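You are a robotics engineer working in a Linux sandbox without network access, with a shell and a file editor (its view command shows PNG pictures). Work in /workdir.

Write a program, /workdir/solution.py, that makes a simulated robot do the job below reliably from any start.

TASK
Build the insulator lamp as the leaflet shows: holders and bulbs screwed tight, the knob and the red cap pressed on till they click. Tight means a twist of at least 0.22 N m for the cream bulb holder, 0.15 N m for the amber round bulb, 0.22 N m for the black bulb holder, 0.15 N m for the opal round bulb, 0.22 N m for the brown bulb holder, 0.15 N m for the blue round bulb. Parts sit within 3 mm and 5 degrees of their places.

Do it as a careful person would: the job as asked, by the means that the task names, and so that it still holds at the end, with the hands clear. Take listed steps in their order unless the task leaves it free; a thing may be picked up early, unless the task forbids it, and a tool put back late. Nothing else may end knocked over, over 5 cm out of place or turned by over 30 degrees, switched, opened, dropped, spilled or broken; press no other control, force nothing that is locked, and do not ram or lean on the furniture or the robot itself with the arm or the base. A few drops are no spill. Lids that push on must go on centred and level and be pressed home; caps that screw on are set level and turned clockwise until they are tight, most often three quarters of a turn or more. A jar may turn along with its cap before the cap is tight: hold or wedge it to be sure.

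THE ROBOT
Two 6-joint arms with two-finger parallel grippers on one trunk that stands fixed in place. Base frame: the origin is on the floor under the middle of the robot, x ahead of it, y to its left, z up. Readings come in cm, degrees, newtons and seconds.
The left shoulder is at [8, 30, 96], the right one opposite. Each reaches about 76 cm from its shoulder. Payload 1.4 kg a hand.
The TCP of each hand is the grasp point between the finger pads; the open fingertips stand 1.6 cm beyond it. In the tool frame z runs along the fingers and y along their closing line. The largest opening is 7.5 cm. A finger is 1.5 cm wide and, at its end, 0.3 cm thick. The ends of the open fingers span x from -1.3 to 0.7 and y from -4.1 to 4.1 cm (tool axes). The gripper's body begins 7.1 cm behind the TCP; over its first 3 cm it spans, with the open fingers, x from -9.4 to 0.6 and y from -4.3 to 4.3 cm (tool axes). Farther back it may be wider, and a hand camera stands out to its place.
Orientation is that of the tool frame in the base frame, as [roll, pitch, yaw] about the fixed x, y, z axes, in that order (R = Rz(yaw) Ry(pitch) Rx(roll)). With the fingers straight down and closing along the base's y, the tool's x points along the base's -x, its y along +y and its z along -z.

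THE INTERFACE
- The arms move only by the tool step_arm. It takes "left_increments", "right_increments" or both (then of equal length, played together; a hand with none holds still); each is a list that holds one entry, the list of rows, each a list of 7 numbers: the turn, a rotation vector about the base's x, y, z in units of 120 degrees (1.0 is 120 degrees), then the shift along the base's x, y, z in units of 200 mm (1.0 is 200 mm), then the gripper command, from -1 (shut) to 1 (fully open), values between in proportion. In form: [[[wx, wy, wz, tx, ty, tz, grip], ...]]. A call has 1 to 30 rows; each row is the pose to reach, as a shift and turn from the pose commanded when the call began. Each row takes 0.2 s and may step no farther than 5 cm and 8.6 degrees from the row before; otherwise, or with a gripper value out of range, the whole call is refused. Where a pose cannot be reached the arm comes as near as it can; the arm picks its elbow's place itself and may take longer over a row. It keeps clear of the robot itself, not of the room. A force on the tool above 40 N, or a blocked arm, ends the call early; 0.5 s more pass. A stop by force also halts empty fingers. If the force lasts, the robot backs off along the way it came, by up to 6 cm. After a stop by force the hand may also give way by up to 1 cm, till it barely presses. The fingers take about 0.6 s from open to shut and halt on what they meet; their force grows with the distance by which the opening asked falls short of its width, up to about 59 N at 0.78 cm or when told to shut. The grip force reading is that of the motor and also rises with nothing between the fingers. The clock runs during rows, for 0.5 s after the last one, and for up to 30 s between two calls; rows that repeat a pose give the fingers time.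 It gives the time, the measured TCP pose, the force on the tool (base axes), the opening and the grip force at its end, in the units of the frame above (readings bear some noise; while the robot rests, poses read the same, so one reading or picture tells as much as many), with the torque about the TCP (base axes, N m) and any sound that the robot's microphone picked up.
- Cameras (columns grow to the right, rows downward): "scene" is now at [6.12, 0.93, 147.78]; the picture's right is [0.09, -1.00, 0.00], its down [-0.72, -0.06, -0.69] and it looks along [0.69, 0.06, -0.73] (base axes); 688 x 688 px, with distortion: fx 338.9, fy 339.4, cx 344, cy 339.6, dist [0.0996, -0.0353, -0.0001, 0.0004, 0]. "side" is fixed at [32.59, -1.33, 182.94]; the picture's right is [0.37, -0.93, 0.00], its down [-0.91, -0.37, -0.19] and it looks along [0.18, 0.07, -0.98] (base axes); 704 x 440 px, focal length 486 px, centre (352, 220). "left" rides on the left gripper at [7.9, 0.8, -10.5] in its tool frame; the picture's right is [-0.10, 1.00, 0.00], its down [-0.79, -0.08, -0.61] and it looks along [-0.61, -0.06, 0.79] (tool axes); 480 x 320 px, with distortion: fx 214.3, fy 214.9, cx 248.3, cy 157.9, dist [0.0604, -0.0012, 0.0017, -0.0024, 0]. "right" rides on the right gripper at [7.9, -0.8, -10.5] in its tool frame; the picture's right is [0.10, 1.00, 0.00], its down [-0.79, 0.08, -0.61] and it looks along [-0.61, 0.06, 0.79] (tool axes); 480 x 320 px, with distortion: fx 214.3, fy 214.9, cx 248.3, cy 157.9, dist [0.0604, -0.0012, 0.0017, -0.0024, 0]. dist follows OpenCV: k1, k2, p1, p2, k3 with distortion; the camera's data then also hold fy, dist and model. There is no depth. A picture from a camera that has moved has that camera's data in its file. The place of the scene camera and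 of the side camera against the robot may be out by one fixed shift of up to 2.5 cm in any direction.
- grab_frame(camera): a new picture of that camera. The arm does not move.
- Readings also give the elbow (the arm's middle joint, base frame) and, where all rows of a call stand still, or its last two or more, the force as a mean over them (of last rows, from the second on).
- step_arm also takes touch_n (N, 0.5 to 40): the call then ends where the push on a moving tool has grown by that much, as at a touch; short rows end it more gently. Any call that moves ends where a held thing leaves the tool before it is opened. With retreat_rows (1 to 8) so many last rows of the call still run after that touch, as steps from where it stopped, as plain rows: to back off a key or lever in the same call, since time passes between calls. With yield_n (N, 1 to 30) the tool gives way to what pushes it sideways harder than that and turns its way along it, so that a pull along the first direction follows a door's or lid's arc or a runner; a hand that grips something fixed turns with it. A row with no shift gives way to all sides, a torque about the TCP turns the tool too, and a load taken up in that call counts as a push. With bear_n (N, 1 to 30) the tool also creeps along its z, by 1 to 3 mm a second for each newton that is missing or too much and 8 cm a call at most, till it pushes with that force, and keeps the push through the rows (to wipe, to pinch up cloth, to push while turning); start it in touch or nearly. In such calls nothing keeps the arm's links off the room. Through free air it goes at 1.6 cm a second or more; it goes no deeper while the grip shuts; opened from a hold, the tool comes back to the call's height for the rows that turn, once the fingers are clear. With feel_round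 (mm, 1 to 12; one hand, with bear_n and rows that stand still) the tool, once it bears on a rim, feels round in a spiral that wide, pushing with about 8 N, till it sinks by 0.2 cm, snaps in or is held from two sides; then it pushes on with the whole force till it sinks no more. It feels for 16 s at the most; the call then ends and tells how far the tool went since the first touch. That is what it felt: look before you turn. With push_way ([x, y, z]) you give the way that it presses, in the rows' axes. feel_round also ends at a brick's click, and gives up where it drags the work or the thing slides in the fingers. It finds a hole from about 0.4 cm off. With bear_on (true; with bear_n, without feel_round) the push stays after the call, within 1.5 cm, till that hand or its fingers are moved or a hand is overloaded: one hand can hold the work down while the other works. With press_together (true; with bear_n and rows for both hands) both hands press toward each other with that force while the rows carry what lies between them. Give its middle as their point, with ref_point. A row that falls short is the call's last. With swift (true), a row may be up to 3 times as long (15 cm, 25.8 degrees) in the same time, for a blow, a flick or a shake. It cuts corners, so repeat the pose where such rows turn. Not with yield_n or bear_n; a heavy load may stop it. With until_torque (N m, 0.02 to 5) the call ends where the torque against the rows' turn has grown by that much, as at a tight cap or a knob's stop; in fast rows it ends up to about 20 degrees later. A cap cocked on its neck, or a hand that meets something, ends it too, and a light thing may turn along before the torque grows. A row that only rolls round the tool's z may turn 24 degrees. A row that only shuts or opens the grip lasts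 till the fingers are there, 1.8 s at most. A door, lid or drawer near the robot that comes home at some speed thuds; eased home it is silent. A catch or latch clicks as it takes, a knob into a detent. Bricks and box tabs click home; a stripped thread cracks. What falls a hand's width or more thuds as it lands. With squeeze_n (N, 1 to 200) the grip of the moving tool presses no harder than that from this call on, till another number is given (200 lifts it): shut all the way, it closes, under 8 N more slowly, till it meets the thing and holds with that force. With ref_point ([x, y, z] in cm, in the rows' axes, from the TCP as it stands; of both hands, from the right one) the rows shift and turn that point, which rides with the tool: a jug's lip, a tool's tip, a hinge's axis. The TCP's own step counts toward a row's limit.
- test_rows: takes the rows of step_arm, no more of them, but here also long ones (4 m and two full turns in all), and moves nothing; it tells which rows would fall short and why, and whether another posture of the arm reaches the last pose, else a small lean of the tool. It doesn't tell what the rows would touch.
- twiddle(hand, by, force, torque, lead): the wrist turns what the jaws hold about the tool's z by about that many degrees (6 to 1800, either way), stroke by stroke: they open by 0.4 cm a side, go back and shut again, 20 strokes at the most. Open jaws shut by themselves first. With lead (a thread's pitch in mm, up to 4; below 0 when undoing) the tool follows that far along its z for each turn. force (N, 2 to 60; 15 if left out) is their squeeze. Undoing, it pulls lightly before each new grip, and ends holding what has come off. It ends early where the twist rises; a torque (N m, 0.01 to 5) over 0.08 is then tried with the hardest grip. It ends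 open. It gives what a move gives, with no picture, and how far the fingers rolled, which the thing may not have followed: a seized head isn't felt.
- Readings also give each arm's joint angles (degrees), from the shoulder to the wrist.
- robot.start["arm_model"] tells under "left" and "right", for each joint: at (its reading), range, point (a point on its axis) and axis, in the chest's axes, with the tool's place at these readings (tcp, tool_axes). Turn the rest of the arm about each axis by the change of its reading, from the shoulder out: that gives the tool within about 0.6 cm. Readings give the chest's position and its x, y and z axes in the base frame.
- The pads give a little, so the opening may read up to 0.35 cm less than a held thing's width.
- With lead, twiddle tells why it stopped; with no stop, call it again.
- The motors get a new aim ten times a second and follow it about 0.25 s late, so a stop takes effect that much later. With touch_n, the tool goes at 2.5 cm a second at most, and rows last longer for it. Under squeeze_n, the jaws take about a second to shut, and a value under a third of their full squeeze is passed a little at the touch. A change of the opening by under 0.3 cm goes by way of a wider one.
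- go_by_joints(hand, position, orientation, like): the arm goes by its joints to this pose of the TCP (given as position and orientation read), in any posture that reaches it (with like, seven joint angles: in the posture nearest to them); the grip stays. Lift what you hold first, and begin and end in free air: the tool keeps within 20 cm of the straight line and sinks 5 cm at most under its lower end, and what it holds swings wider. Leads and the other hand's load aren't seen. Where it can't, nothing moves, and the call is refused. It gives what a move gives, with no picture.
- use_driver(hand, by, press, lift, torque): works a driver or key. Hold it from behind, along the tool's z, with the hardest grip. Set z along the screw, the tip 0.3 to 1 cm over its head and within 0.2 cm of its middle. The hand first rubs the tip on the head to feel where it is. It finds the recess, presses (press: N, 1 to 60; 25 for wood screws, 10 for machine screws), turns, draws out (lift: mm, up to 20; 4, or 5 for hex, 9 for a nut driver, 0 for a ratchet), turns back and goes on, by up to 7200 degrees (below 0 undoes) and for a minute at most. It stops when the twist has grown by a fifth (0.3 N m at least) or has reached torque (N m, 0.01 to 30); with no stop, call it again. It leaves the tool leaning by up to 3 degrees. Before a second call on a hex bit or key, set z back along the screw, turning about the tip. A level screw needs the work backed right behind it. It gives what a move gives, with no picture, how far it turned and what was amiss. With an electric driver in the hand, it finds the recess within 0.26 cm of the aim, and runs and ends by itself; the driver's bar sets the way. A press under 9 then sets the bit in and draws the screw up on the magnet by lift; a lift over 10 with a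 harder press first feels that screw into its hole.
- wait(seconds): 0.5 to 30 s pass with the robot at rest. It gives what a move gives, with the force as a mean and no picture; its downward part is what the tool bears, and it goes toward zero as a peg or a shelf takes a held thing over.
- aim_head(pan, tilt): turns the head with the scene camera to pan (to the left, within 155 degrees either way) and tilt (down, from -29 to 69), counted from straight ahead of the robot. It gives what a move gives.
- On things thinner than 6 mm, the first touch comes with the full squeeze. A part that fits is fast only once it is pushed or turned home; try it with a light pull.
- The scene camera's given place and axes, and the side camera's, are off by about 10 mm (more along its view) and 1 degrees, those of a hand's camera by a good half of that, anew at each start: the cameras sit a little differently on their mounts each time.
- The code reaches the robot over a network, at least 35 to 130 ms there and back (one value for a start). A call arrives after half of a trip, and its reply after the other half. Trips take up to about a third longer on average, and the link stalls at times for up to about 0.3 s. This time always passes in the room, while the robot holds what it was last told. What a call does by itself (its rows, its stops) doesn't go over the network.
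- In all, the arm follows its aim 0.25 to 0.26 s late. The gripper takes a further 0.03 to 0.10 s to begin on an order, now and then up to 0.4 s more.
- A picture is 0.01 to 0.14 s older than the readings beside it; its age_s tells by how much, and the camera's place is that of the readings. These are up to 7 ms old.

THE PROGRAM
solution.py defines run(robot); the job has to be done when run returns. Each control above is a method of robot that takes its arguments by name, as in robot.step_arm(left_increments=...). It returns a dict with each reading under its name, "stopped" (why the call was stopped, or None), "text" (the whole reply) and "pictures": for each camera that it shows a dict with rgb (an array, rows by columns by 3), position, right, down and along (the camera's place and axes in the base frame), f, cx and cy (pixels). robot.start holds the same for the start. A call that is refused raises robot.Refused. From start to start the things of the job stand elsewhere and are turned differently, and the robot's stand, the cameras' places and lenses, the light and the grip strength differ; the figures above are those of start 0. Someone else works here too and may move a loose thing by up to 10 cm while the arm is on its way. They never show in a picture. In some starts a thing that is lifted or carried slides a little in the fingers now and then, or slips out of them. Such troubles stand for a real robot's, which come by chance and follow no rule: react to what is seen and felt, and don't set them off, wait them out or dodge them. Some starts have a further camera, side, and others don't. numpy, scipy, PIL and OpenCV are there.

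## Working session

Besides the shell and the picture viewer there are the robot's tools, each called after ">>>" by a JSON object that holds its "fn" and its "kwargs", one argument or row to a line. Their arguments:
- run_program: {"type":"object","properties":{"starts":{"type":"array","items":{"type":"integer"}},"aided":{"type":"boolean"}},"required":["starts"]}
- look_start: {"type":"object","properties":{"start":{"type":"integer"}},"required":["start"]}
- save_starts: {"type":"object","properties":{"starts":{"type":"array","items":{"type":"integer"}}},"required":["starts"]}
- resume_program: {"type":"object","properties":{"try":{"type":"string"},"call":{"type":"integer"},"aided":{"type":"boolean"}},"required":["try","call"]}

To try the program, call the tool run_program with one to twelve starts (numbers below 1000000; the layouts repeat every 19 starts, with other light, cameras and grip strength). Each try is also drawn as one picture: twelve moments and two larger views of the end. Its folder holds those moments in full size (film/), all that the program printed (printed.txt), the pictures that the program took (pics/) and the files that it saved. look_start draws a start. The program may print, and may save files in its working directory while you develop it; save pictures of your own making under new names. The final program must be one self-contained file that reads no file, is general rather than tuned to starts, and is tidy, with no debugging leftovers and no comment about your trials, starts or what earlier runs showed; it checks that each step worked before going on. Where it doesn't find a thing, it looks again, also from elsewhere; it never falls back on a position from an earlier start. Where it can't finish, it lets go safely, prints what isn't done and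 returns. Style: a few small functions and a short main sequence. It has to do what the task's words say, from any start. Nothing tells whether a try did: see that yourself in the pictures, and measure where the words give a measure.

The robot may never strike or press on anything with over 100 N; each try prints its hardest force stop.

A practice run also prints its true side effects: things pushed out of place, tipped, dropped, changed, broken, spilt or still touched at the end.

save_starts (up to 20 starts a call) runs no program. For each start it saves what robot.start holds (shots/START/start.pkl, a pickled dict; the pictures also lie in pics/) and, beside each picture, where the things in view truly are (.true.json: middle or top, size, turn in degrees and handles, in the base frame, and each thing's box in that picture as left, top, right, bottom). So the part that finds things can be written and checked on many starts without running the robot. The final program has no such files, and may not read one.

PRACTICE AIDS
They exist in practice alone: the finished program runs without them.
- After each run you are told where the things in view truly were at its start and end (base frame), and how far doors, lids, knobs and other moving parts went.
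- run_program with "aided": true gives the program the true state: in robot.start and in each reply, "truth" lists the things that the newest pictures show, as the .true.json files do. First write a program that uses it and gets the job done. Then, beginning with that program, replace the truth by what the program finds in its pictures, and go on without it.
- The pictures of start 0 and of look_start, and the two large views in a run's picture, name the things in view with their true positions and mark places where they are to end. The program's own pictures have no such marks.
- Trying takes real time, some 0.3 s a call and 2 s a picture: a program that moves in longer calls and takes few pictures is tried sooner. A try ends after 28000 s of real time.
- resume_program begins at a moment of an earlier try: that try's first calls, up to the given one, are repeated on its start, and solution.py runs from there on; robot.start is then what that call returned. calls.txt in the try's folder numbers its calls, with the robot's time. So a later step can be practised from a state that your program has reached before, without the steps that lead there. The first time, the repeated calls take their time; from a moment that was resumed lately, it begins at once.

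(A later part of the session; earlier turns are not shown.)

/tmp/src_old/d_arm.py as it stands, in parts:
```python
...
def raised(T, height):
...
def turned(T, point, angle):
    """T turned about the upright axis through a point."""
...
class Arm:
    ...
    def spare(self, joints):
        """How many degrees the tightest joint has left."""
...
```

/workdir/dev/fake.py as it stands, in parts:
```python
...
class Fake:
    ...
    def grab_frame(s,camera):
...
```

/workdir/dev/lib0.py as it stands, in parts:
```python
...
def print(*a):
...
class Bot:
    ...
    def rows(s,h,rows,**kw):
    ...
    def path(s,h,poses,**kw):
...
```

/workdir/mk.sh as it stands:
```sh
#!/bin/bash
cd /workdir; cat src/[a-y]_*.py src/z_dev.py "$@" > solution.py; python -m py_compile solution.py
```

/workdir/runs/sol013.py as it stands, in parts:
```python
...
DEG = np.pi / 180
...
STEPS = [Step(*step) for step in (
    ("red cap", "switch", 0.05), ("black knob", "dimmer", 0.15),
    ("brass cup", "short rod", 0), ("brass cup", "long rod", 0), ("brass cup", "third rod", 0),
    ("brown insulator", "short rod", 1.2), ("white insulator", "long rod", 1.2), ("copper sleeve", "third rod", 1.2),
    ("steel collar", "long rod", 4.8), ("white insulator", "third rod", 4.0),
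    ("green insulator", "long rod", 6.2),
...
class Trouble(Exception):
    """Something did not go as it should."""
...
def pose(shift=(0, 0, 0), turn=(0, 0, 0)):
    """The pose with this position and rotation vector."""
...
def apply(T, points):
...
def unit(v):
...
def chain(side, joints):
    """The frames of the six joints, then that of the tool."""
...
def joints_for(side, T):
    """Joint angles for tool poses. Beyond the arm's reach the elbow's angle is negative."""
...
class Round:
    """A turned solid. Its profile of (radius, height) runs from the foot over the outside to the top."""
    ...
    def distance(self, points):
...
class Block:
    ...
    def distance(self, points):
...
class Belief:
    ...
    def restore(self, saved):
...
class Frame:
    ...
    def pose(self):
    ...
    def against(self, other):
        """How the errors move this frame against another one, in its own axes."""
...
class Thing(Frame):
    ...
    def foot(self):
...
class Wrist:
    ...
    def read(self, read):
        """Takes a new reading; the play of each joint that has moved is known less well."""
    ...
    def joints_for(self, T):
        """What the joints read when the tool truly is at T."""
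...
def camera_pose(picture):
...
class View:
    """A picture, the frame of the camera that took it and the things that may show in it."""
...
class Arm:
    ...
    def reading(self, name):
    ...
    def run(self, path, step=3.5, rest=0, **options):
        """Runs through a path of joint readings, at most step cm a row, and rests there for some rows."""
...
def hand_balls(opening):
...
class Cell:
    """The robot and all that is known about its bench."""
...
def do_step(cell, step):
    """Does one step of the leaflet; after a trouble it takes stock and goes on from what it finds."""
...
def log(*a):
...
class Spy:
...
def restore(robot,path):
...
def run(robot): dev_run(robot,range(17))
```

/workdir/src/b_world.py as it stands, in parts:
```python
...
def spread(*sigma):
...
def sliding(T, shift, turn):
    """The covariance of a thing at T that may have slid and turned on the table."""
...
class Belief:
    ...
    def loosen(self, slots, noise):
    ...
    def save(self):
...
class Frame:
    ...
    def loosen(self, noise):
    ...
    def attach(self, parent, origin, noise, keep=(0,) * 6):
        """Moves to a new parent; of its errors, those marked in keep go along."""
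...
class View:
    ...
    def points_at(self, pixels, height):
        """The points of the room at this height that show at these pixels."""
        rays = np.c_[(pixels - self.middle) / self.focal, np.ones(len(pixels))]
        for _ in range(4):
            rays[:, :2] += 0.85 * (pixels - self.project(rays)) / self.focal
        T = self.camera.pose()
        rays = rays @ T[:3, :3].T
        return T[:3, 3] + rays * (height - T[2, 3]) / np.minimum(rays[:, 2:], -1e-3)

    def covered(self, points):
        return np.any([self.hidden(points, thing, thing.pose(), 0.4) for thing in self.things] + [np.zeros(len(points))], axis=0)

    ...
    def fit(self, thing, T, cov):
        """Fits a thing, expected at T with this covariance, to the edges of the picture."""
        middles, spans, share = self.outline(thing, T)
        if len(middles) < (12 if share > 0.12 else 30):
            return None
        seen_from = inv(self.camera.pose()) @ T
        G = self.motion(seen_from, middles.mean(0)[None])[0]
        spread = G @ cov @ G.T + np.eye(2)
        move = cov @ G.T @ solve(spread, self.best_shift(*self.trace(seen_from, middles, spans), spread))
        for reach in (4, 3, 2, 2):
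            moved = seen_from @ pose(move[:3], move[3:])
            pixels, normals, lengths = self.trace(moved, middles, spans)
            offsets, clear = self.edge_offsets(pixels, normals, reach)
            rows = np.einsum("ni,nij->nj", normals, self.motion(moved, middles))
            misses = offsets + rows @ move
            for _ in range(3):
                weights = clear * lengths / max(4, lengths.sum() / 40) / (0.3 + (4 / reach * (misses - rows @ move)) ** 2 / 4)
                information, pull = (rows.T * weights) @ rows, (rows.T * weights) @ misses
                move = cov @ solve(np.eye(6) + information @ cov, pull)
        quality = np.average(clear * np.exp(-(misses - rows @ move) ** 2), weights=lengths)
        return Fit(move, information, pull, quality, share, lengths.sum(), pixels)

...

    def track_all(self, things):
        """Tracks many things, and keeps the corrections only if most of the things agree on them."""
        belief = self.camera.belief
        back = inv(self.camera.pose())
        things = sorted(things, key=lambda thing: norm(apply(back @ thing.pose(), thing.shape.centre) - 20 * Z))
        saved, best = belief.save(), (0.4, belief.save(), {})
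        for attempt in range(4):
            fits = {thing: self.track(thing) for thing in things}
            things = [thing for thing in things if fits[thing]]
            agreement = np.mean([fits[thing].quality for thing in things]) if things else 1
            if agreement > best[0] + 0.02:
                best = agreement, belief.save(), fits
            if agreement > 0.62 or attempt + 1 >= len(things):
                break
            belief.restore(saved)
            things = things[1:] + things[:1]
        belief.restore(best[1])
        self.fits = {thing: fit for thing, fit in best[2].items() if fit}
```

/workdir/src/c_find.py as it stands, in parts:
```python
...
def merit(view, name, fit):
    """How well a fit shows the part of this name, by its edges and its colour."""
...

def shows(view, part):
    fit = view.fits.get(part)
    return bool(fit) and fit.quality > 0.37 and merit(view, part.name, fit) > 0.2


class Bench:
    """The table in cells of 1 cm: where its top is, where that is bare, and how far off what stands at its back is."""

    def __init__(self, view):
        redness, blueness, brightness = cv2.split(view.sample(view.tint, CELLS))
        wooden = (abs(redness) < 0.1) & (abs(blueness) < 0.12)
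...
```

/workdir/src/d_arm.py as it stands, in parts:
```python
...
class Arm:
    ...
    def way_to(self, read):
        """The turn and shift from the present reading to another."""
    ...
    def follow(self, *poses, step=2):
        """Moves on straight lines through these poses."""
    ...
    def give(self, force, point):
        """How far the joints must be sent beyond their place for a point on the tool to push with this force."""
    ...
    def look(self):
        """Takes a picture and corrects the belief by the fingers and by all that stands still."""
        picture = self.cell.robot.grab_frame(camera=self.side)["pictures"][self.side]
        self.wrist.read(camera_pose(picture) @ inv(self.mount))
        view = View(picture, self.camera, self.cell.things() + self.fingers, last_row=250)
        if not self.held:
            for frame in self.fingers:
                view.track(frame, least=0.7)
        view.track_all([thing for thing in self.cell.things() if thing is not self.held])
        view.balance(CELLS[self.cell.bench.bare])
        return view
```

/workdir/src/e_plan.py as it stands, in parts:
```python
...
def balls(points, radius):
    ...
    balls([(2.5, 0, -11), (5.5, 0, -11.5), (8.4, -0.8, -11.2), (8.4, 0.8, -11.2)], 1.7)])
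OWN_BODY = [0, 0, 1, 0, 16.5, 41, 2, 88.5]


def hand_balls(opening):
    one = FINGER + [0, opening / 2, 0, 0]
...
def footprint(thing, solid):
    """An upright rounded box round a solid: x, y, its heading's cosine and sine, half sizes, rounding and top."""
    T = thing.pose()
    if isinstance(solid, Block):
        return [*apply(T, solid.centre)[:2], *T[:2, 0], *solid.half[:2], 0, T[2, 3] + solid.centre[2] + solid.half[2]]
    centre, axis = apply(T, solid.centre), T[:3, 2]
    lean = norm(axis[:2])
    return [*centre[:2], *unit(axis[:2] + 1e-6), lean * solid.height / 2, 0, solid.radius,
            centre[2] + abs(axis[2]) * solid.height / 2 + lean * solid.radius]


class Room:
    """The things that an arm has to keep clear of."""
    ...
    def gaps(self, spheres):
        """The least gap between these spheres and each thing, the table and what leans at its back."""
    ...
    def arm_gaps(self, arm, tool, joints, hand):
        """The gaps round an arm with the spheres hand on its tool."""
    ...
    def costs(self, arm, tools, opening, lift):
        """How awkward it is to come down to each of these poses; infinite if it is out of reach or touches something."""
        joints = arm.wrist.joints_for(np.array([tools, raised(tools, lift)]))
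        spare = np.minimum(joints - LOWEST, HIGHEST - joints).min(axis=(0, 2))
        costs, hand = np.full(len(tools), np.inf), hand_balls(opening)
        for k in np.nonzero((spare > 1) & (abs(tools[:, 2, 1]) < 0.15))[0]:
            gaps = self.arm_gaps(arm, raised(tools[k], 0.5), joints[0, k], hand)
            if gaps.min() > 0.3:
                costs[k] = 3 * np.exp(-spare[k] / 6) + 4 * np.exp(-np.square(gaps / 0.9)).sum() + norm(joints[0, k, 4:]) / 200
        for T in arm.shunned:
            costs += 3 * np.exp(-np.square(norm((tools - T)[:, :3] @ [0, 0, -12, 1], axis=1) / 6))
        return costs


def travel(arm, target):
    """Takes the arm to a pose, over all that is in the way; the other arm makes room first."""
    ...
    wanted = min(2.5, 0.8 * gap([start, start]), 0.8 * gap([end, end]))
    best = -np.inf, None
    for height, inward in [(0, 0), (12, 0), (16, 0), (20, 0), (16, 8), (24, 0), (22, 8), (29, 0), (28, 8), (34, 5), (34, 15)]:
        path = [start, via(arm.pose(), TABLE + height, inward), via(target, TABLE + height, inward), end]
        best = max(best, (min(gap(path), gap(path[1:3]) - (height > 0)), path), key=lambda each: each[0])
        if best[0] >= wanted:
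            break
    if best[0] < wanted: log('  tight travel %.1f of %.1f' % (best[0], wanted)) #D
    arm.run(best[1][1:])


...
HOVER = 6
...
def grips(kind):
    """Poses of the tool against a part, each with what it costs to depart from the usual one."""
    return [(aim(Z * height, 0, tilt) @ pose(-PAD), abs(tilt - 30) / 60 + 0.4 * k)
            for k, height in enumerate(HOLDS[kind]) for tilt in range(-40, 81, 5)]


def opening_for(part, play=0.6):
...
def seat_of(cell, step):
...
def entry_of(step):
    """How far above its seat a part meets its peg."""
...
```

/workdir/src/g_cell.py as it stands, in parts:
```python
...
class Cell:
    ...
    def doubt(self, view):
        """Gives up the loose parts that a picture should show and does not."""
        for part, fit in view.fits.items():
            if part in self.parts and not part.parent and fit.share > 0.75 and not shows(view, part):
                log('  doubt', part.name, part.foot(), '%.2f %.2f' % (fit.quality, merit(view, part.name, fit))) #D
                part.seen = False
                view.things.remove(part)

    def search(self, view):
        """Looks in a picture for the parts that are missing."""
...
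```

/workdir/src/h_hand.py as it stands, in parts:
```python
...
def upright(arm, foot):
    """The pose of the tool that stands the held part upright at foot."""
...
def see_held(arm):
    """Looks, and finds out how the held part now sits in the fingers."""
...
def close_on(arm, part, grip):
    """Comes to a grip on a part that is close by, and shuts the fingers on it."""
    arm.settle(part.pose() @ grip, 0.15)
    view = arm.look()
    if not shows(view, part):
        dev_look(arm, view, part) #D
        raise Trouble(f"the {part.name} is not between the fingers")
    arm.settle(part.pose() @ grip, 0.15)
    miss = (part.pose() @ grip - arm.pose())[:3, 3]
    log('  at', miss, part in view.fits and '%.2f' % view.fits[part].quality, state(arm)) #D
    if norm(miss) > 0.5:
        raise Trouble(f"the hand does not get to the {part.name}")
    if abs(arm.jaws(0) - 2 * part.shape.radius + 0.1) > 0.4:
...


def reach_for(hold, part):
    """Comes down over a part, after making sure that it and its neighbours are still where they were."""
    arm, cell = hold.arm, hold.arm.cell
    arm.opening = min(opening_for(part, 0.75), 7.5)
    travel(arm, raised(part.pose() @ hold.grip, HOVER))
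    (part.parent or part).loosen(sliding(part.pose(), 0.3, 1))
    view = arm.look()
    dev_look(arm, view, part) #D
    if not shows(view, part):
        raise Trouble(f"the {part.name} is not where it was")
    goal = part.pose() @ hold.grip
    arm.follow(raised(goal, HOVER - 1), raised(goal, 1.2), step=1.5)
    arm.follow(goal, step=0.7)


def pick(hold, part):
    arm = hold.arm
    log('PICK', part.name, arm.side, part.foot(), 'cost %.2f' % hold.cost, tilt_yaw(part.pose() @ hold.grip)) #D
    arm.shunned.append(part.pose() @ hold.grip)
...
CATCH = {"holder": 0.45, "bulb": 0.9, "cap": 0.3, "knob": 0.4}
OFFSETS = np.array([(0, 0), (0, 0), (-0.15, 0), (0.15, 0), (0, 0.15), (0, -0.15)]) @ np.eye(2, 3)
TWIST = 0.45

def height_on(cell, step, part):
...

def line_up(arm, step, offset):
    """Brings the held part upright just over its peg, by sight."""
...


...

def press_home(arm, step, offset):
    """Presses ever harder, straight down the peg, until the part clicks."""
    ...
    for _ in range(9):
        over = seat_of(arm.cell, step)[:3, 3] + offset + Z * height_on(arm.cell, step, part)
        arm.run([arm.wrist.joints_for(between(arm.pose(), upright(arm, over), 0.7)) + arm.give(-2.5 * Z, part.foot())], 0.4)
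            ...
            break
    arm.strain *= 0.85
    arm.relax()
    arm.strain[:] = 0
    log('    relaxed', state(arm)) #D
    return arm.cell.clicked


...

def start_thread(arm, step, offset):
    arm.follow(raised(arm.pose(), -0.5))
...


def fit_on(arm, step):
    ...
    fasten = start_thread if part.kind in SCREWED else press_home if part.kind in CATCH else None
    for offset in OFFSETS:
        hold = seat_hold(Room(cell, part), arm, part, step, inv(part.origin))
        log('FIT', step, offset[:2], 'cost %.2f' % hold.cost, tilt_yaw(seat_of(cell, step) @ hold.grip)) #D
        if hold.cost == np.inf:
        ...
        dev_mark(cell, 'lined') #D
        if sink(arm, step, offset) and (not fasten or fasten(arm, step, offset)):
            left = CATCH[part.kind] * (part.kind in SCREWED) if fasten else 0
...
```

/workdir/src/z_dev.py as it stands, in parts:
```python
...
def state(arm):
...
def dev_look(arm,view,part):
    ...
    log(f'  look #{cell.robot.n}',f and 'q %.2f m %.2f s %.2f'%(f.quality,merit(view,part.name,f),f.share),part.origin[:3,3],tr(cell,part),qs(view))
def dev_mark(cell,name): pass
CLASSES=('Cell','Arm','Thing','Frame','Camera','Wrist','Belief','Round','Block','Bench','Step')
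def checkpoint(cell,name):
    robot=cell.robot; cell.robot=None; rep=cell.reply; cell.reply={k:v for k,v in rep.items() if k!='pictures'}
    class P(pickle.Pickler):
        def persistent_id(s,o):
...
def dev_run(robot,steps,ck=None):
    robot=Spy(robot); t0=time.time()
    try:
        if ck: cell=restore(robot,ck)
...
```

```bash
cd /workdir && cat > dev/rp.py <<'E'
"replay a run offline: load(run, sol) -> namespace G and a robot that gives the logged replies"
import sys,os,pickle,json,glob,re,numpy as np,cv2
class Stop(BaseException): pass
def picture(path):
    p=json.load(open(path[:-4]+'.json')); p['rgb']=cv2.imread(path)[:,:,::-1].copy(); return p
def trace(run):
    out=[]
    with open(run+'/trace.pkl','rb') as f:
        while True:
            try: out.append(pickle.load(f))
            except EOFError: return out
class Replay:
    class Refused(Exception): pass
    def __init__(s,run,stop=10**9):
        s.run,s.stop,s.T,s.k=run,stop,trace(run),0
        s.start=pickle.load(open(run+'/start.pkl','rb')) if os.path.exists(run+'/start.pkl') else pickle.load(open('/workdir/runs/010_start%s/log.pkl'%run.split('start')[1],'rb'))[0]
        s.files=dict(zip([t[0] for t in s.T if t[1]=='grab_frame'],[f for f in sorted(glob.glob(run+'/pics/*.png'),key=lambda f:int(os.path.basename(f).split('_')[0])) if not os.path.basename(f).startswith('000')]))
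        s.first=s.T[0][0]
    def seek(s,n): s.k=n+1-s.first
    def __getattr__(s,name):
        def f(**kw):
            n,k,kw0,r,_=s.T[s.k]
            if n>s.stop: raise Stop
            if k!=name: raise Stop(f'diverged at {n}: {name} vs {k}')
            s.k+=1; r=dict(r,text='')
            if k=='grab_frame': r['pictures']={kw0['camera']:picture(s.files[n])}
            return r
        return f
def load(sol):
    os.makedirs('/tmp/fk',exist_ok=True); os.chdir('/tmp/fk')
    ns={'__name__':'sol'}; exec(compile(open(sol).read(),sol,'exec'),ns); ns['checkpoint']=lambda *a:0; ns['snap']=lambda *a:0
    return type('G',(),{'__getattr__':lambda s,k:ns[k],'ns':ns})()
def at_step(G,run,step,stop):
    R=Replay(run,stop); spy=G.Spy(R); cell=G.restore(spy,glob.glob(f'{run}/ck_{step}_*.pkl')[0]); R.seek(spy.n); return cell
E
cat > /tmp/t.py <<'E'
import sys; sys.path.insert(0,'/workdir/dev')
from rp import *
G=load('/workdir/runs/sol013.py')
for st,step,n in ((23,1,63),(22,3,218)):
    cell=at_step(G,f'/workdir/runs/013_start{st}',step,n)
    tr=G.View.track
    def track(v,thing,least=.45):
        H=thing.against(v.camera); sd=np.sqrt(np.diag(H@thing.belief.cov@H.T)); f=tr(v,thing,least)
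        if cell.robot.n==n and f: print(getattr(thing,'name','finger'),'q%.2f s%.2f L%.0f'%(f.quality,f.share,f.length),f.move[:3],sd[:3],end=' | ')
        return f
    G.View.track=track
    try: G.do_step(cell,G.STEPS[step])
    except Stop as e: print(e)
    G.View.track=tr
R=Replay('/workdir/runs/013_start25')
ims=[]
for n in [k for k in R.files if 72<k<168]:
    if len(ims)<4 or n>155: im=picture(R.files[n])['rgb'][:260][::-1,::-1].copy(); im=cv2.resize(im,None,fx=.7,fy=.7,interpolation=cv2.INTER_AREA); cv2.putText(im,str(n),(4,14),0,.5,(255,0,255),1); ims.append(im)
print(len(ims)); ims+=[ims[0]*0]*(8-len(ims)); cv2.imwrite('/tmp/a.png',np.vstack([np.hstack(ims[:4]),np.hstack(ims[4:8])])[:,:,::-1])
E
python /tmp/t.py | cut -c1-2500
```

```text
finger q0.77 s1.00 L179 [ 0.01  0.01 -0.01] [0.02 0.01 0.03] | finger q0.91 s1.00 L183 [ 0.01 -0.   -0.01] [0.02 0.01 0.03] | black knob q0.27 s1.00 L103 [ 0.8  -0.83  0.15] [0.33 0.32 0.11] | cream holder q0.11 s1.00 L342 [ 0.33  0.16 -0.08] [0.13 0.12 0.11] | rack q0.25 s0.73 L380 [0.07 0.06 0.01] [0.14 0.13 0.15] | opal bulb q0.13 s0.64 L261 [ 0.11 -0.28  0.19] [0.12 0.12 0.1 ] | black holder q0.13 s0.62 L133 [ 0.17  0.08 -0.12] [0.17 0.13 0.16] | amber bulb q0.28 s0.62 L72 [ 0.27  0.48 -0.26] [0.16 0.15 0.19] | brown holder q0.22 s1.00 L323 [0.3  0.   0.43] [0.13 0.15 0.16] | base q0.25 s0.14 L409 [-0.27  0.03 -0.08] [0.14 0.12 0.11] | cream holder q0.11 s1.00 L342 [ 0.33  0.16 -0.08] [0.13 0.12 0.11] | rack q0.25 s0.73 L380 [0.07 0.06 0.01] [0.14 0.13 0.15] | opal bulb q0.13 s0.64 L261 [ 0.11 -0.28  0.19] [0.12 0.12 0.1 ] | black holder q0.13 s0.62 L133 [ 0.17  0.08 -0.12] [0.17 0.13 0.16] | amber bulb q0.28 s0.62 L72 [ 0.27  0.48 -0.26] [0.16 0.15 0.19] | brown holder q0.22 s1.00 L323 [0.3  0.   0.43] [0.13 0.15 0.16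] | base q0.25 s0.14 L409 [-0.27  0.03 -0.08] [0.14 0.12 0.11] | black knob q0.27 s1.00 L103 [ 0.8  -0.83  0.15] [0.33 0.32 0.11] | rack q0.25 s0.73 L380 [0.07 0.06 0.01] [0.14 0.13 0.15] | opal bulb q0.13 s0.64 L261 [ 0.11 -0.28  0.19] [0.12 0.12 0.1 ] | black holder q0.13 s0.62 L133 [ 0.17  0.08 -0.12] [0.17 0.13 0.16] | amber bulb q0.28 s0.62 L72 [ 0.27  0.48 -0.26] [0.16 0.15 0.19] | brown holder q0.22 s1.00 L323 [0.3  0.   0.43] [0.13 0.15 0.16] | base q0.25 s0.14 L409 [-0.27  0.03 -0.08] [0.14 0.12 0.11] | black knob q0.27 s1.00 L103 [ 0.8  -0.83  0.15] [0.33 0.32 0.11] | cream holder q0.11 s1.00 L342 [ 0.33  0.16 -0.08] [0.13 0.12 0.11] | opal bulb q0.13 s0.64 L261 [ 0.11 -0.28  0.19] [0.12 0.12 0.1 ] | black holder q0.13 s0.62 L133 [ 0.17  0.08 -0.12] [0.17 0.13 0.16] | amber bulb q0.28 s0.62 L72 [ 0.27  0.48 -0.26] [0.16 0.15 0.19] | brown holder q0.22 s1.00 L323 [0.3  0.   0.43] [0.13 0.15 0.16] | base q0.25 s0.14 L409 [-0.27  0.03 -0.08] [0.14 0.12 0.11] | black knob q0.27 s1.00 L103 [ 0.8  -0.83  0.15] [0.33 0.32 0.11] | cream holder q0.11 s1.00 L342 [ 0.33  0.16 -0.08] [0.13 0.12 0.11] | rack q0.25 s0.73 L380 [0.07 0.06 0.01] [0.14 0.13 0.15] | black knob: the black knob is not where it was

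finger q0.89 s1.00 L188 [ 0.    0.   -0.01] [0.01 0.01 0.02] | finger q0.90 s1.00 L187 [ 0.01 -0.   -0.01] [0.01 0.01 0.02] | brass cup q0.38 s1.00 L279 [-0.07 -0.07 -0.02] [0.11 0.08 0.1 ] | white insulator q0.43 s1.00 L327 [-0.02 -0.05  0.01] [0.1  0.07 0.1 ] | white insulator q0.43 s1.00 L327 [-0.02 -0.05  0.01] [0.1  0.07 0.1 ] | brass cup q0.38 s1.00 L279 [-0.07 -0.07 -0.02] [0.11 0.08 0.1 ] | brass cup: the brass cup is not between the fingers

7
```

View /tmp/a.png

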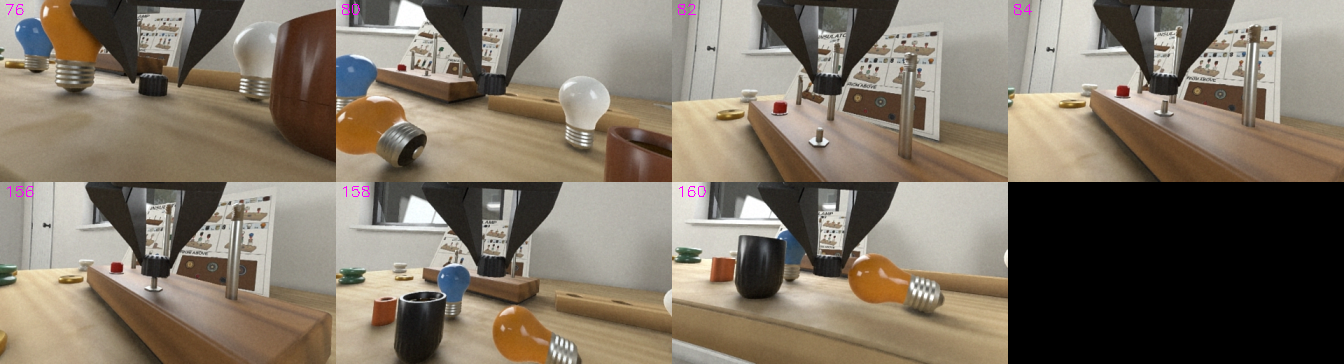

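```bash
cd /workdir && cat > /tmp/t.py <<'E'
import sys; sys.path.insert(0,'/workdir/dev')
from rp import *
G=load('/workdir/runs/sol013.py')
cell=at_step(G,'/workdir/runs/013_start25',1,281)
call=G.Cell.call
def c(s,k,**kw):
    r=call(s,k,**kw); n=s.robot.n
    for lo,hi,name,arm in ((71,79,'amber bulb',s.arms[1]),(269,277,'black holder',s.arms[0])):
        if lo<=n<=hi:
            p=[p for p in s.parts if p.name==name][0]; hb=G.hand_balls(arm.reading('width')); d=p.shape.distance(G.apply(G.inv(p.pose())@arm.pose(),hb[:,:3]))-hb[:,3]
            print(n,arm.pose()[:3,3],'w',arm.reading('width'),'F',arm.reading('force'),'gap %.2f'%d.min(),hb[d.argmin()],p.foot(),'centre in tool',G.apply(G.inv(arm.pose())@p.pose(),np.array([0,0,p.shape.height*.7])))
    return r
G.Cell.call=c
try: G.do_step(cell,G.STEPS[1])
except Stop as e: print(e)
R=Replay('/workdir/runs/013_start25'); print([k for k in R.files if k<90]); 
ims=[picture(R.files[n])['rgb'][::-1,::-1] for n in (72,76)]
cv2.imwrite('/tmp/a.png',np.hstack(ims)[:,:,::-1])
E
python /tmp/t.py; ls runs/013_start25/film; sed -n 68,82p runs/013_start25/calls.txt | cut -c1-150
```

```text
black knob: the black knob is not where it was
71 [ 48.82 -13.8   82.  ] w 4.09 F [0.2 1.  1.4] gap 2.77 [0.61 2.29 1.32 0.  ] [44.4  -8.66 74.  ] centre in tool [2.15 6.77 1.65]
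73 [ 48.24 -13.35  76.97] w 4.09 F [0.4 0.1 0.9] gap 0.10 [ 0.06  3.6  -3.    0.  ] [44.51 -8.61 74.  ] centre in tool [-0.66  5.8  -2.81]
74 [ 48.04 -13.48  75.71] w 4.09 F [-1.1 -0.4  0.7] gap 0.33 [-0.94  3.6  -4.5   0.  ] [44.51 -8.61 74.  ] centre in tool [-1.72  5.83 -3.49]
75 [ 48.47 -13.48  75.94] w 4.09 F [-0.6  0.4  0.9] gap 0.30 [-0.94  3.6  -4.5   0.  ] [44.51 -8.61 74.  ] centre in tool [-1.34  5.96 -3.67]
77 [ 48.3  -13.49  75.93] w 4.09 F [-0.3 -0.5  0.8] gap -0.29 [-0.94  3.6  -4.5   0.  ] [44.38 -8.76 74.  ] centre in tool [-0.92  5.52 -4.22]
78 [ 48.31 -13.51  75.93] w 2.41 F [-0.6  0.   1.1] gap 0.51 [ 0.38  3.23 -4.7   0.  ] [44.38 -8.76 74.  ] centre in tool [-0.92  5.55 -4.22]
79 [ 48.16 -13.51  81.26] w 2.41 F [-0.9  0.8  0.4] gap 2.65 [ 0.22  2.94 -3.85  0.  ] [44.38 -8.76 74.  ] centre in tool [ 3.09  5.53 -0.68]
269 [44.28 -1.03 82.64] w 4.06 F [-1.6  1.7  0.2] gap 3.13 [0.64 2.26 0.39 0.  ] [41.58  3.46 74.  ] centre in tool [7.04 0.84 1.89]
271 [44.91 -1.47 77.46] w 4.06 F [0.1 0.3 0.4] gap 1.76 [ 0.67  2.03 -4.23  0.  ] [41.58  3.48 74.  ] centre in tool [ 5.09  0.63 -3.05]
272 [44.51 -1.33 75.84] w 4.06 F [-0.1  0.4  0.5] gap 0.99 [ 0.68  2.03 -5.15  0.  ] [41.58  3.48 74.  ] centre in tool [ 4.03  0.82 -4.19]
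273 [44.59 -1.3  75.73] w 4.06 F [-0.5  0.6  0. ] gap 0.86 [ 0.68  2.03 -5.15  0.  ] [41.58  3.48 74.  ] centre in tool [ 3.96  0.75 -4.33]
274 [44.47 -1.23 75.7 ] w 4.06 F [ 0.1  0.4 -0.7] gap 0.84 [ 0.68  2.03 -5.15  0.  ] [41.58  3.48 74.  ] centre in tool [ 3.86  0.8  -4.27]
black knob: the black knob is not between the fingers
276 [44.49 -1.22 75.65] w 5.07 F [ 0.6 -1.   0.3] gap 1.04 [ 0.68  2.54 -5.15  0.  ] [41.58  3.5  74.  ] centre in tool [ 3.85  0.79 -4.32]
277 [44.59 -1.22 87.58] w 5.07 F [ 1.6 -1.4  0.2] gap 7.13 [0.61 2.79 1.32 0.  ] [41.58  3.5  74.  ] centre in tool [9.8  0.72 6.04]

[4, 6, 8, 10, 12, 14, 16, 19, 21, 23, 25, 27, 29, 31, 36, 41, 43, 45, 47, 64, 66, 70, 72, 76, 80, 82, 84, 86]
00_0s.png
01_22s.png
02_47s.png
03_71s.png
04_93s.png
05_116s.png
06_137s.png
07_170s.png
08_212s.png
09_263s.png
10_331s.png
11_359s.png
68 102.6 s step_arm
69 109.1 s step_arm
70 109.2 s grab_frame
71 115.8 s step_arm
72 116.0 s grab_frame
73 118.3 s step_arm
74 119.6 s step_arm
75 120.6 s step_arm
76 120.8 s grab_frame
77 122.2 s step_arm
78 123.3 s step_arm
79 125.0 s step_arm
80 125.1 s grab_frame
81 128.4 s step_arm
82 128.6 s grab_frame
```

View /tmp/a.png

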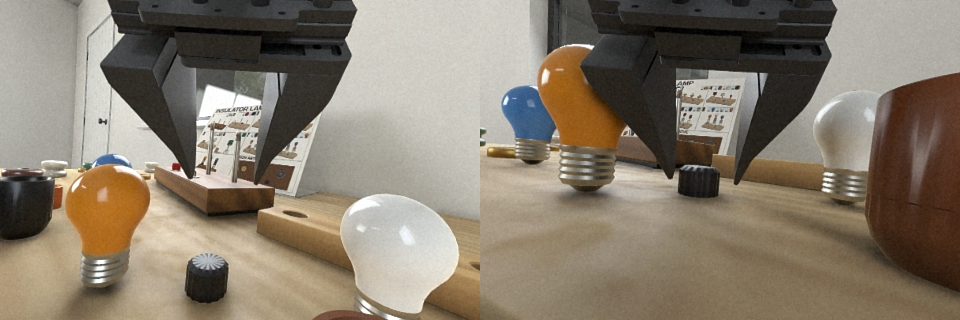

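```bash
cd /workdir
cat > /tmp/t.py <<'E'
import sys; sys.path.insert(0,'/workdir/dev')
from rp import *
G=load('/workdir/runs/sol013.py'); from scipy.spatial.transform import Rotation
def rp(r,h): return G.pose(r[h+'_position'],Rotation.from_euler('xyz',r[h+'_orientation'],degrees=True).as_rotvec(degrees=True))
for st in (21,22,23,25):
    R=Replay(f'/workdir/runs/013_start{st}'); S=R.start; M={h:G.inv(rp(S,h))@G.camera_pose(S['pictures'][h]) for h in G.SIDE}; D=[]
    for n,k,kw,r,cam in R.T:
        if k=='grab_frame' and kw['camera'] in G.SIDE:
            h=kw['camera']; d=G.norm((cam@G.inv(M[h])-rp(last,h))[:3,3]); D.append((d,n,json.load(open(R.files[n][:-4]+'.json'))['age_s']))
        elif k!='grab_frame': last=r
        if st==23 and n in (61,62): print(n,k,{a:b for a,b in r.items() if a.startswith('left') or 'row' in a or a=='taken'}, len(kw.get('left_increments',[[]])[0]))
    D=np.array(D); print(st,np.percentile(D[:,0],[50,90,99]),D[np.argsort(-D[:,0])[:4]].tolist())
    if st==23: print(D[D[:,1]==63])
E
python /tmp/t.py | cut -c1-700
```

```text
21 [0.06 0.1  0.12] [[0.12362255913951817, 74.0, 0.028], [0.12319780318717563, 31.0, 0.045], [0.1060137191080924, 127.0, 0.031], [0.10554061224497727, 34.0, 0.042]]
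22 [0.06 0.11 0.17] [[0.2452791470495727, 629.0, 0.055], [0.2093227297307452, 250.0, 0.043], [0.18179710392231, 712.0, 0.047], [0.15485513230966458, 386.0, 0.052]]
61 grab_frame {'taken': ''} 0
62 step_arm {'left_position': [39.54, -7.47, 82.93], 'left_orientation': [-179.5, 13.0, 127.2], 'left_force': [-0.7, 0.9, 0.2], 'left_wrist_torque': [-0.01, 0.02, 0.01], 'left_width': 4.09, 'left_gripper_force': 0.0, 'left_joint angles': [48.1, 57.0, 0.0, 53.6, 56.5, 88.4, -4.6], 'left_elbow': [22.09, 12.0, 110.39], "left joints allow a turn about the tool's z of": [110.0, -120.0]} 17
23 [0.06 0.09 0.17] [[0.637124197790717, 277.0, 0.041], [0.4058963984497227, 287.0, 0.039], [0.35834832415209766, 63.0, 0.04], [0.25618789850900114, 1300.0, 0.043]]
[[ 0.36 63.    0.04]]
25 [0.04 0.13 0.33] [[0.6406507755195971, 43.0, 0.03], [0.26755926856637924, 207.0, 0.049], [0.19185596409146916, 197.0, 0.028], [0.16421625522308753, 94.0, 0.04]]
```

```bash
cd /workdir && cat > /tmp/t.py <<'E'
import sys; sys.path.insert(0,'/workdir/dev')
from rp import *
G=load('/workdir/runs/sol013.py'); from scipy.spatial.transform import Rotation
def rp(r,h): return G.pose(r[h+'_position'],Rotation.from_euler('xyz',r[h+'_orientation'],degrees=True).as_rotvec(degrees=True))
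for st in (22,23):
    R=Replay(f'/workdir/runs/013_start{st}'); h='left'; last=R.start; rows=[]; sgn=np.zeros(6)
    for n,k,kw,r,cam in R.T:
        if k=='step_arm' and h+'_increments' in kw:
            W=np.array(kw[h+'_increments'][0]); A=rp(last,h); q0=G.joints_for(h,A)
            def q(w): T=G.pose((0,0,0),w[:3]*120)@A; T[:3,3]=A[:3,3]+w[3:6]*20; return G.joints_for(h,T)
            want=q(W[-1])-q0; got=G.joints_for(h,rp(r,h))-q0
            if abs(want).max()>.01 and len(W)<=10 and max(G.norm(r[h+'_force']),G.norm(last[h+'_force']))<2.2 and not r['stopped']: rows.append((want,got,sgn.copy()))
            end=q(W[-1])-(q(W[-3]) if len(W)>2 else q0); sgn=np.where(abs(end)>.3,np.sign(end),np.where(abs(got)>.08,np.sign(got),sgn))
        if k!='grab_frame': last=r
    want,got,sg=map(np.array,zip(*rows)); print(st,len(want))
    for j in range(6):
        s=''
        for lo,hi in ((0.03,.2),(.2,.5),(.5,1.2),(1.2,20)):
            for same in (1,-1):
                m=(abs(want[:,j])>lo)&(abs(want[:,j])<=hi)&(np.sign(want[:,j])==same*sg[:,j]); e=((want-got)[:,j]*np.sign(want[:,j]))[m]
                s+='%5.2f±%.2f(%3d) '%(np.median(e),1.5*np.median(abs(e-np.median(e))),m.sum()) if m.sum()>2 else ' '*16
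            s+='|'
        print(j,s)
E
python /tmp/t.py
```

```text
22 227
0  0.01±0.08( 52)  0.03±0.06( 63) | 0.02±0.07( 15)  0.11±0.07( 10) | 0.05±0.21(  5)                 | 0.05±0.07(  4)  0.34±0.08(  4) |
1 -0.01±0.11( 18)  0.11±0.06( 25) | 0.11±0.15( 32)  0.28±0.10( 34) | 0.07±0.30( 25)  0.56±0.27( 10) | 0.01±0.21( 53)  0.50±0.14( 20) |
2  0.00±0.24( 17)  0.01±0.09( 10) | 0.07±0.23( 36)  0.25±0.21( 16) | 0.01±0.27( 38)  0.42±0.33( 15) | 0.09±0.34( 56)  0.36±0.36( 26) |
3  0.02±0.26( 18)  0.01±0.18( 14) |-0.12±0.31( 18)  0.19±0.23(  8) | 0.12±0.35( 37)  0.40±0.29( 10) | 0.06±0.38( 81)  0.64±0.53( 29) |
4  0.07±0.06( 51)  0.07±0.11( 57) | 0.07±0.21( 28)  0.17±0.17( 24) |-0.07±0.10(  6)  0.44±0.22(  4) | 0.02±0.15(  4)                 |
5  0.02±0.11( 41)  0.04±0.07( 64) |-0.02±0.23( 19)  0.17±0.19( 17) | 0.15±0.05(  4)  0.25±0.21(  8) | 0.23±0.21(  5)  0.95±0.66(  7) |
23 581
0  0.01±0.07(118)  0.02±0.07(176) | 0.02±0.10( 33)  0.10±0.12( 21) | 0.07±0.02(  5)                 | 0.14±0.36(  6)  0.03±0.09(  7) |
1  0.05±0.15( 55)  0.13±0.10( 62) | 0.12±0.20(100)  0.28±0.15( 76) | 0.24±0.39( 82)  0.58±0.19( 36) | 0.02±0.25( 99)  0.58±0.23( 38) |
2 -0.06±0.19( 31)  0.14±0.25( 25) |-0.07±0.33( 72)  0.21±0.20( 57) | 0.07±0.33( 92)  0.42±0.31( 55) | 0.02±0.40(164)  0.40±0.40( 59) |
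3 -0.04±0.31( 39)  0.11±0.19( 38) |-0.12±0.35( 42)  0.18±0.24( 39) | 0.07±0.39( 84)  0.29±0.32( 31) | 0.03±0.40(208)  0.59±0.29( 71) |
4  0.06±0.10(133)  0.06±0.11(167) | 0.01±0.21( 34)  0.10±0.16( 39) | 0.10±0.27( 10)  0.25±0.32( 14) |-0.05±0.52(  7)  0.24±0.45(  6) |
5  0.05±0.08(100)  0.05±0.06(168) | 0.17±0.19( 24)  0.15±0.17( 37) | 0.02±0.22(  9)  0.27±0.12(  6) | 0.11±0.24(  4)  0.17±0.17(  8) |
```

```bash
cd /workdir && cat > dev/ed.py <<'E'
import re
def sub(path,a,b):
    path='/workdir/src/'+path; s=open(path).read(); assert s.count(a)==1,(path,s.count(a),a); open(path,'w').write(s.replace(a,b))
def func(path,name,new):
    "replace a top-level function or a method"
    path='/workdir/src/'+path; s=open(path).read(); m=re.search(r'^( *)def '+name+r'\(.*?\n(?=\n*(?:\1def |\1@|[^\s]|\Z))',s,re.S|re.M); assert m,name
    ind=m[1]; lines=s[m.start():].split('\n'); k=1
    while k<len(lines) and (not lines[k].strip() or lines[k].startswith(ind+' ')): k+=1
    while not lines[k-1].strip(): k-=1
    open(path,'w').write(s[:m.start()]+new.strip('\n')+'\n'+'\n'.join(lines[k:]))
E
python - <<'E'
import sys; sys.path.insert(0,'/workdir/dev')
from ed import *
# --- arm
func('d_arm.py','send','''
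    def send(self, reads, firm=False, **options):
        """Steps through poses as the arm reads them; tells whether it stopped at a torque that was asked for.

        What the tool has fallen short since the strain was last cleared is made up, unless the poses are firm.
        """
        for first in range(0, len(reads), 30):
            ways = [self.way_to(T) - firm * self.strain for T in reads[first:first + 30]]
            rows = [[*(way / np.repeat([120, 20], 3)).tolist(), self.opening / 3.75 - 1] for way in ways]
            stopped = self.cell.call("step_arm", **{f"{self.side}_increments": [rows]}, **options)
            self.strain = np.zeros(6) if stopped else (not firm) * self.strain + self.way_to(reads[first + len(ways) - 1])
            if self.held and self.reading("width") < self.held.shape.radius:
                part, self.held = self.held, None
                part.attach(None, pose(), spread(*[0] * 6))
                part.seen = False
                raise Trouble(f"the {part.name} slipped out of the fingers")
            if stopped and "torque grew" not in stopped:
                raise Trouble(stopped)
            if stopped:
                return True
        return False
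''')
func('d_arm.py','relax','''
    def relax(self, keep=0.0):
        """Takes the command back to where the tool is, so that it stops pushing."""
        now, (turn, shift) = self.wrist.reading, self.strain.reshape(2, 3)
        shares = np.linspace(1, keep, int(norm(self.strain) / 1.5) + 2)[1:]
        self.send([pose(shift * share) @ turned(now, now[:3, 3], turn * share) for share in shares], firm=True)
        self.strain[:] = 0
''')
sub('d_arm.py','''        picture = self.cell.robot.grab_frame(camera=self.side)["pictures"][self.side]
        self.wrist.read(camera_pose(picture) @ inv(self.mount))
''','''        for _ in range(4):
            before = self.pose()
            picture = self.cell.robot.grab_frame(camera=self.side)["pictures"][self.side]
            self.wrist.read(camera_pose(picture) @ inv(self.mount))
            if norm((self.pose() - before)[:3, 3]) < 0.13:
                break
            log('  moving', (self.pose() - before)[:3, 3]) #D
''')
sub('d_arm.py','''"""Takes a picture and corrects''','''"""Takes a picture once the arm is at rest, and corrects''')
sub('e_plan.py','arm.run(best[1][1:])','arm.run(best[1][1:], rest=2)')
# --- vision
func('b_world.py','track_all','''
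    def track_all(self, things):
        """Tracks many things, and keeps the corrections that most of them agree on."""
        belief = self.camera.belief
        back = inv(self.camera.pose())
        things = sorted(things, key=lambda thing: norm(apply(back @ thing.pose(), thing.shape.centre) - 20 * Z))
        saved, best = belief.save(), (-1, None, {})
        for attempt in range(4):
            fits = {thing: self.track(thing) for thing in things}
            things = [thing for thing in things if fits[thing]]
            agreement = np.mean([fits[thing].quality for thing in things]) if things else 1
            if agreement > best[0] + 0.02:
                best = agreement, belief.save(), fits
            if agreement > 0.62 or attempt + 1 >= len(things):
                break
            belief.restore(saved)
            things = things[1:] + things[:1]
        belief.restore(best[1] if best[0] > 0.4 else saved)
        self.fits = {thing: fit for thing, fit in best[2].items() if fit}
''')
func('c_find.py','shows','''
def shows(view, part):
    fit = view.fits.get(part)
    return bool(fit) and fit.quality > 0.32 and merit(view, part.name, fit) > 0.16


def lacks(view, part):
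    """Whether a picture should show a part and does not."""
    return part in view.fits and view.fits[part].share > 0.6 and not shows(view, part)
''')
sub('g_cell.py','''        for part, fit in view.fits.items():
            if part in self.parts and not part.parent and fit.share > 0.75 and not shows(view, part):''','''        for part, fit in view.fits.items():
            if part in self.parts and not part.parent and fit.share > 0.75 and lacks(view, part):''')
sub('h_hand.py','''    if not shows(view, part):
        dev_look(arm, view, part) #D''','''    if lacks(view, part):
        dev_look(arm, view, part) #D''')
sub('h_hand.py','''    if not shows(view, part):
        raise Trouble(f"the {part.name} did not stay''','''    if lacks(view, part):
        raise Trouble(f"the {part.name} did not stay''')
# --- margins and sight
sub('e_plan.py','''    lean = norm(axis[:2])
    return [*centre[:2], *unit(axis[:2] + 1e-6), lean * solid.height / 2, 0, solid.radius,
            centre[2] + abs(axis[2]) * solid.height / 2 + lean * solid.radius]''','''    lean, berth = norm(axis[:2]), BERTH.get(thing.kind, 0) * (not thing.parent and axis[2] > 0.9)
    return [*centre[:2], *unit(axis[:2] + 1e-6), lean * solid.height / 2, 0, solid.radius + berth,
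            centre[2] + abs(axis[2]) * solid.height / 2 + lean * solid.radius + berth / 2]''')
sub('e_plan.py','''OWN_BODY = [0, 0, 1, 0, 16.5, 41, 2, 88.5]
''','''OWN_BODY = [0, 0, 1, 0, 16.5, 41, 2, 88.5]
SIGHT = np.linspace((7.9, 0, -10.5), (1.8, 0, -1.8), 6)
BERTH = {"bulb": 0.7, "holder": 0.3}
''')
sub('e_plan.py','''                costs[k] = 3 * np.exp(-spare[k] / 6) + 4 * np.exp(-np.square(gaps / 0.9)).sum() + norm(joints[0, k, 4:]) / 200
''','''                blind = self.gaps(balls(apply(raised(tools[k], lift - 4), SIGHT), 0.4)).min() < 0
                costs[k] = 3 * np.exp(-spare[k] / 6) + 4 * np.exp(-np.square(gaps / 0.9)).sum() + norm(joints[0, k, 4:]) / 200 + 2 * blind
''')
sub('e_plan.py','''abs(tilt - 30) / 60 + 0.4 * k)
''','''abs(tilt - 30) / 60 + max(tilt - 40, 0) / 20 / height + 0.4 * k)
''')
func('h_hand.py','reach_for','''
def reach_for(hold, part):
    """Comes down over a part, after making sure that it and its neighbours are still where they were."""
    arm, cell = hold.arm, hold.arm.cell
    arm.opening = opening_for(part)
    travel(arm, raised(part.pose() @ hold.grip, HOVER))
    (part.parent or part).loosen(sliding(part.pose(), 0.3, 1))
    view = arm.look()
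    dev_look(arm, view, part) #D
    if not shows(view, part) or any(lacks(view, other) for other in cell.parts if not other.parent and norm(other.foot() - part.foot()) < 10):
        raise Trouble(f"the {part.name} or a neighbour is not where it was")
    goal = part.pose() @ hold.grip
    if Room(cell, part).arm_gaps(arm, raised(goal, 0.5), arm.wrist.joints_for(goal), hand_balls(arm.opening)).min() < 0.1:
        raise Trouble(f"there is too little room round the {part.name}")
    arm.follow(raised(goal, HOVER - 1), raised(goal, 3), step=1.5)
    arm.follow(raised(goal, 2.5), raised(goal, 1), step=1)
    arm.follow(goal, step=0.7)
''')
# --- insertion
func('h_hand.py','line_up','''
def line_up(arm, step):
    """Brings the held part upright just over its peg, by sight."""
    cell = arm.cell
    cell.base.loosen(sliding(cell.base.pose(), 0.1, 0.3))
    offset = dev_offset() #D
    for height in (1.1, 0.4):
        view = see_held(arm)
        lamp = [fit.quality for thing, fit in view.fits.items() if cell.base in (thing, thing.parent)]
        if not lamp or np.mean(lamp) < 0.42:
            raise Trouble("the base is not where it was")
        over = seat_of(cell, step)[:3, 3] + Z * (entry_of(step) + height)
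        over = over + offset #D
        arm.follow(upright(arm, over), step=0.8)
    for _ in range(3):
        if norm((arm.held.foot() - over)[:2]) > 0.1:
            arm.follow(upright(arm, over))
    log('  lined up', arm.held.foot() - over, state(arm)) #D
    arm.strain[:] = 0
''')
func('h_hand.py','sink','''
def wiggle(arm, foot, radius, push):
    """Sends the held part to foot by way of a circle round it, with a light push down."""
    circle = [*Round.SPOKES[::48 // PAR['rows']] * radius, X * radius] if radius else []
    joints = arm.wrist.joints_for(np.array([upright(arm, foot + offset) for offset in circle + [0, 0]]))
    arm.send([chain(arm.side, each + arm.give(-push * Z, foot))[-1] for each in joints], firm=True)


def sink(arm, step):
    """Lowers the held part on its peg, wiggling it ever wider where it catches; tells whether it went down."""
    part, seat, catch, radius = arm.held, seat_of(arm.cell, step)[:3, 3], CATCH.get(arm.held.kind, 0), 0
    seat = seat + PAR['offset'] #D
    for _ in range(20):
        height = height_on(arm.cell, step, part)
        lead = PAR['lead'] if height > entry_of(step) - 1.2 else 2.5
        goal = max(height - lead, catch - 0.1)
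        wiggle(arm, seat + Z * goal, radius, PAR['push'] * bool(radius))
        now = height_on(arm.cell, step, part)
        log('    sink %.2f' % goal, part.foot() - seat + PAR['offset'], 'r %.1f' % radius, arm.reading('force'), part.pose()[:2, 2] / DEG) #D
        if now < catch + 0.3:
            return True
        radius = 0 if now < height - 0.25 else radius + 0.2
        if radius > 0.9:
            break
    return False
''')
sub('h_hand.py','def press_home(arm, step, offset):','def press_home(arm, step):')
sub('h_hand.py','over = seat_of(arm.cell, step)[:3, 3] + offset + Z * height_on(arm.cell, step, part)','over = seat_of(arm.cell, step)[:3, 3] + Z * height_on(arm.cell, step, part)')
sub('h_hand.py','''    arm.strain *= 0.85
    arm.relax()
    arm.strain[:] = 0
''','''    arm.relax(keep=0.15)
''')
sub('h_hand.py','def start_thread(arm, step, offset):','def start_thread(arm, step):')
sub('h_hand.py','for offset in OFFSETS:','for _ in range(3):')
sub('h_hand.py',"log('FIT', step, offset[:2], 'cost","dev_par(); log('FIT', step, PAR['lead'], PAR['push'], PAR['rows'], 'cost")
sub('h_hand.py','line_up(arm, step, offset)','line_up(arm, step)')
sub('h_hand.py','if sink(arm, step, offset) and (not fasten or fasten(arm, step, offset)):','if sink(arm, step) and (not fasten or fasten(arm, step)):')
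sub('h_hand.py','OFFSETS = np.array([(0, 0), (0, 0), (-0.15, 0), (0.15, 0), (0, 0.15), (0, -0.15)]) @ np.eye(2, 3)\n','')
sub('z_dev.py','def dev_mark(cell,name): pass','''def dev_mark(cell,name): pass
PAR=dict(lead=.7,push=1,rows=8,offset=np.zeros(3)); RNG=np.random.default_rng(os.getpid())
def dev_par():
    PAR['lead'],PAR['push']=[(.8,0),(.6,1),(.6,2),(.9,1)][RNG.integers(4)]; PAR['rows']=int(RNG.choice([6,12])); PAR['offset']=Round.SPOKES[RNG.integers(48)]*RNG.choice([0,.15])
def dev_offset(): log('  offset',PAR['offset']); return PAR['offset']''')
sub('z_dev.py',"    robot=Spy(robot); t0=time.time()\n","    pickle.dump({k:v for k,v in robot.start.items()},open('start.pkl','wb')); robot=Spy(robot); t0=time.time()\n")
E
sed -n '/def set_down/,/withdraw(arm, part)/p' src/h_hand.py | head -12
echo 'ATTEMPTS=4
def run(robot): dev_run(robot,range(11))' > dev/r.py; ./mk.sh dev/r.py && timeout 300 python dev/fake.py 21 | tail -5; tail -3 /tmp/fk/dbg.txt | cut -c1-200; grep -c TROUBLE /tmp/fk/dbg.txt
```

```text
def set_down(arm, wanted=()):
    """Stands the held part on the table: at the wanted spot, or else at a free one."""
    part, room = arm.held, Room(arm.cell, arm.held)
    for spot in [*wanted, *free_spots(arm.cell, part.foot())]:
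        hold = best_hold(room, arm, part, spot, inv(part.origin))
        if hold.cost < np.inf:
            break
    else:
        raise Trouble(f"there is no place to stand the {part.name}")
    log('SET DOWN', part.name, spot[:3, 3], 'cost %.2f' % hold.cost) #D
    travel(arm, raised(spot @ hold.grip, HOVER))
    for height in (2, 0.5):
real 40.23532247543335
  look #282 q 0.80 m 0.80 s 0.90 [ 1.46  0.   10.4 ]  gi80 sc80 wi80 wi80 bc80 cs80 bc80 bb80 bk80 bi80 rc80 bc80 n19
CHECKPOINT end call 282 clock 296.59999999999997
END 303.0999999999999 real 40
0
```

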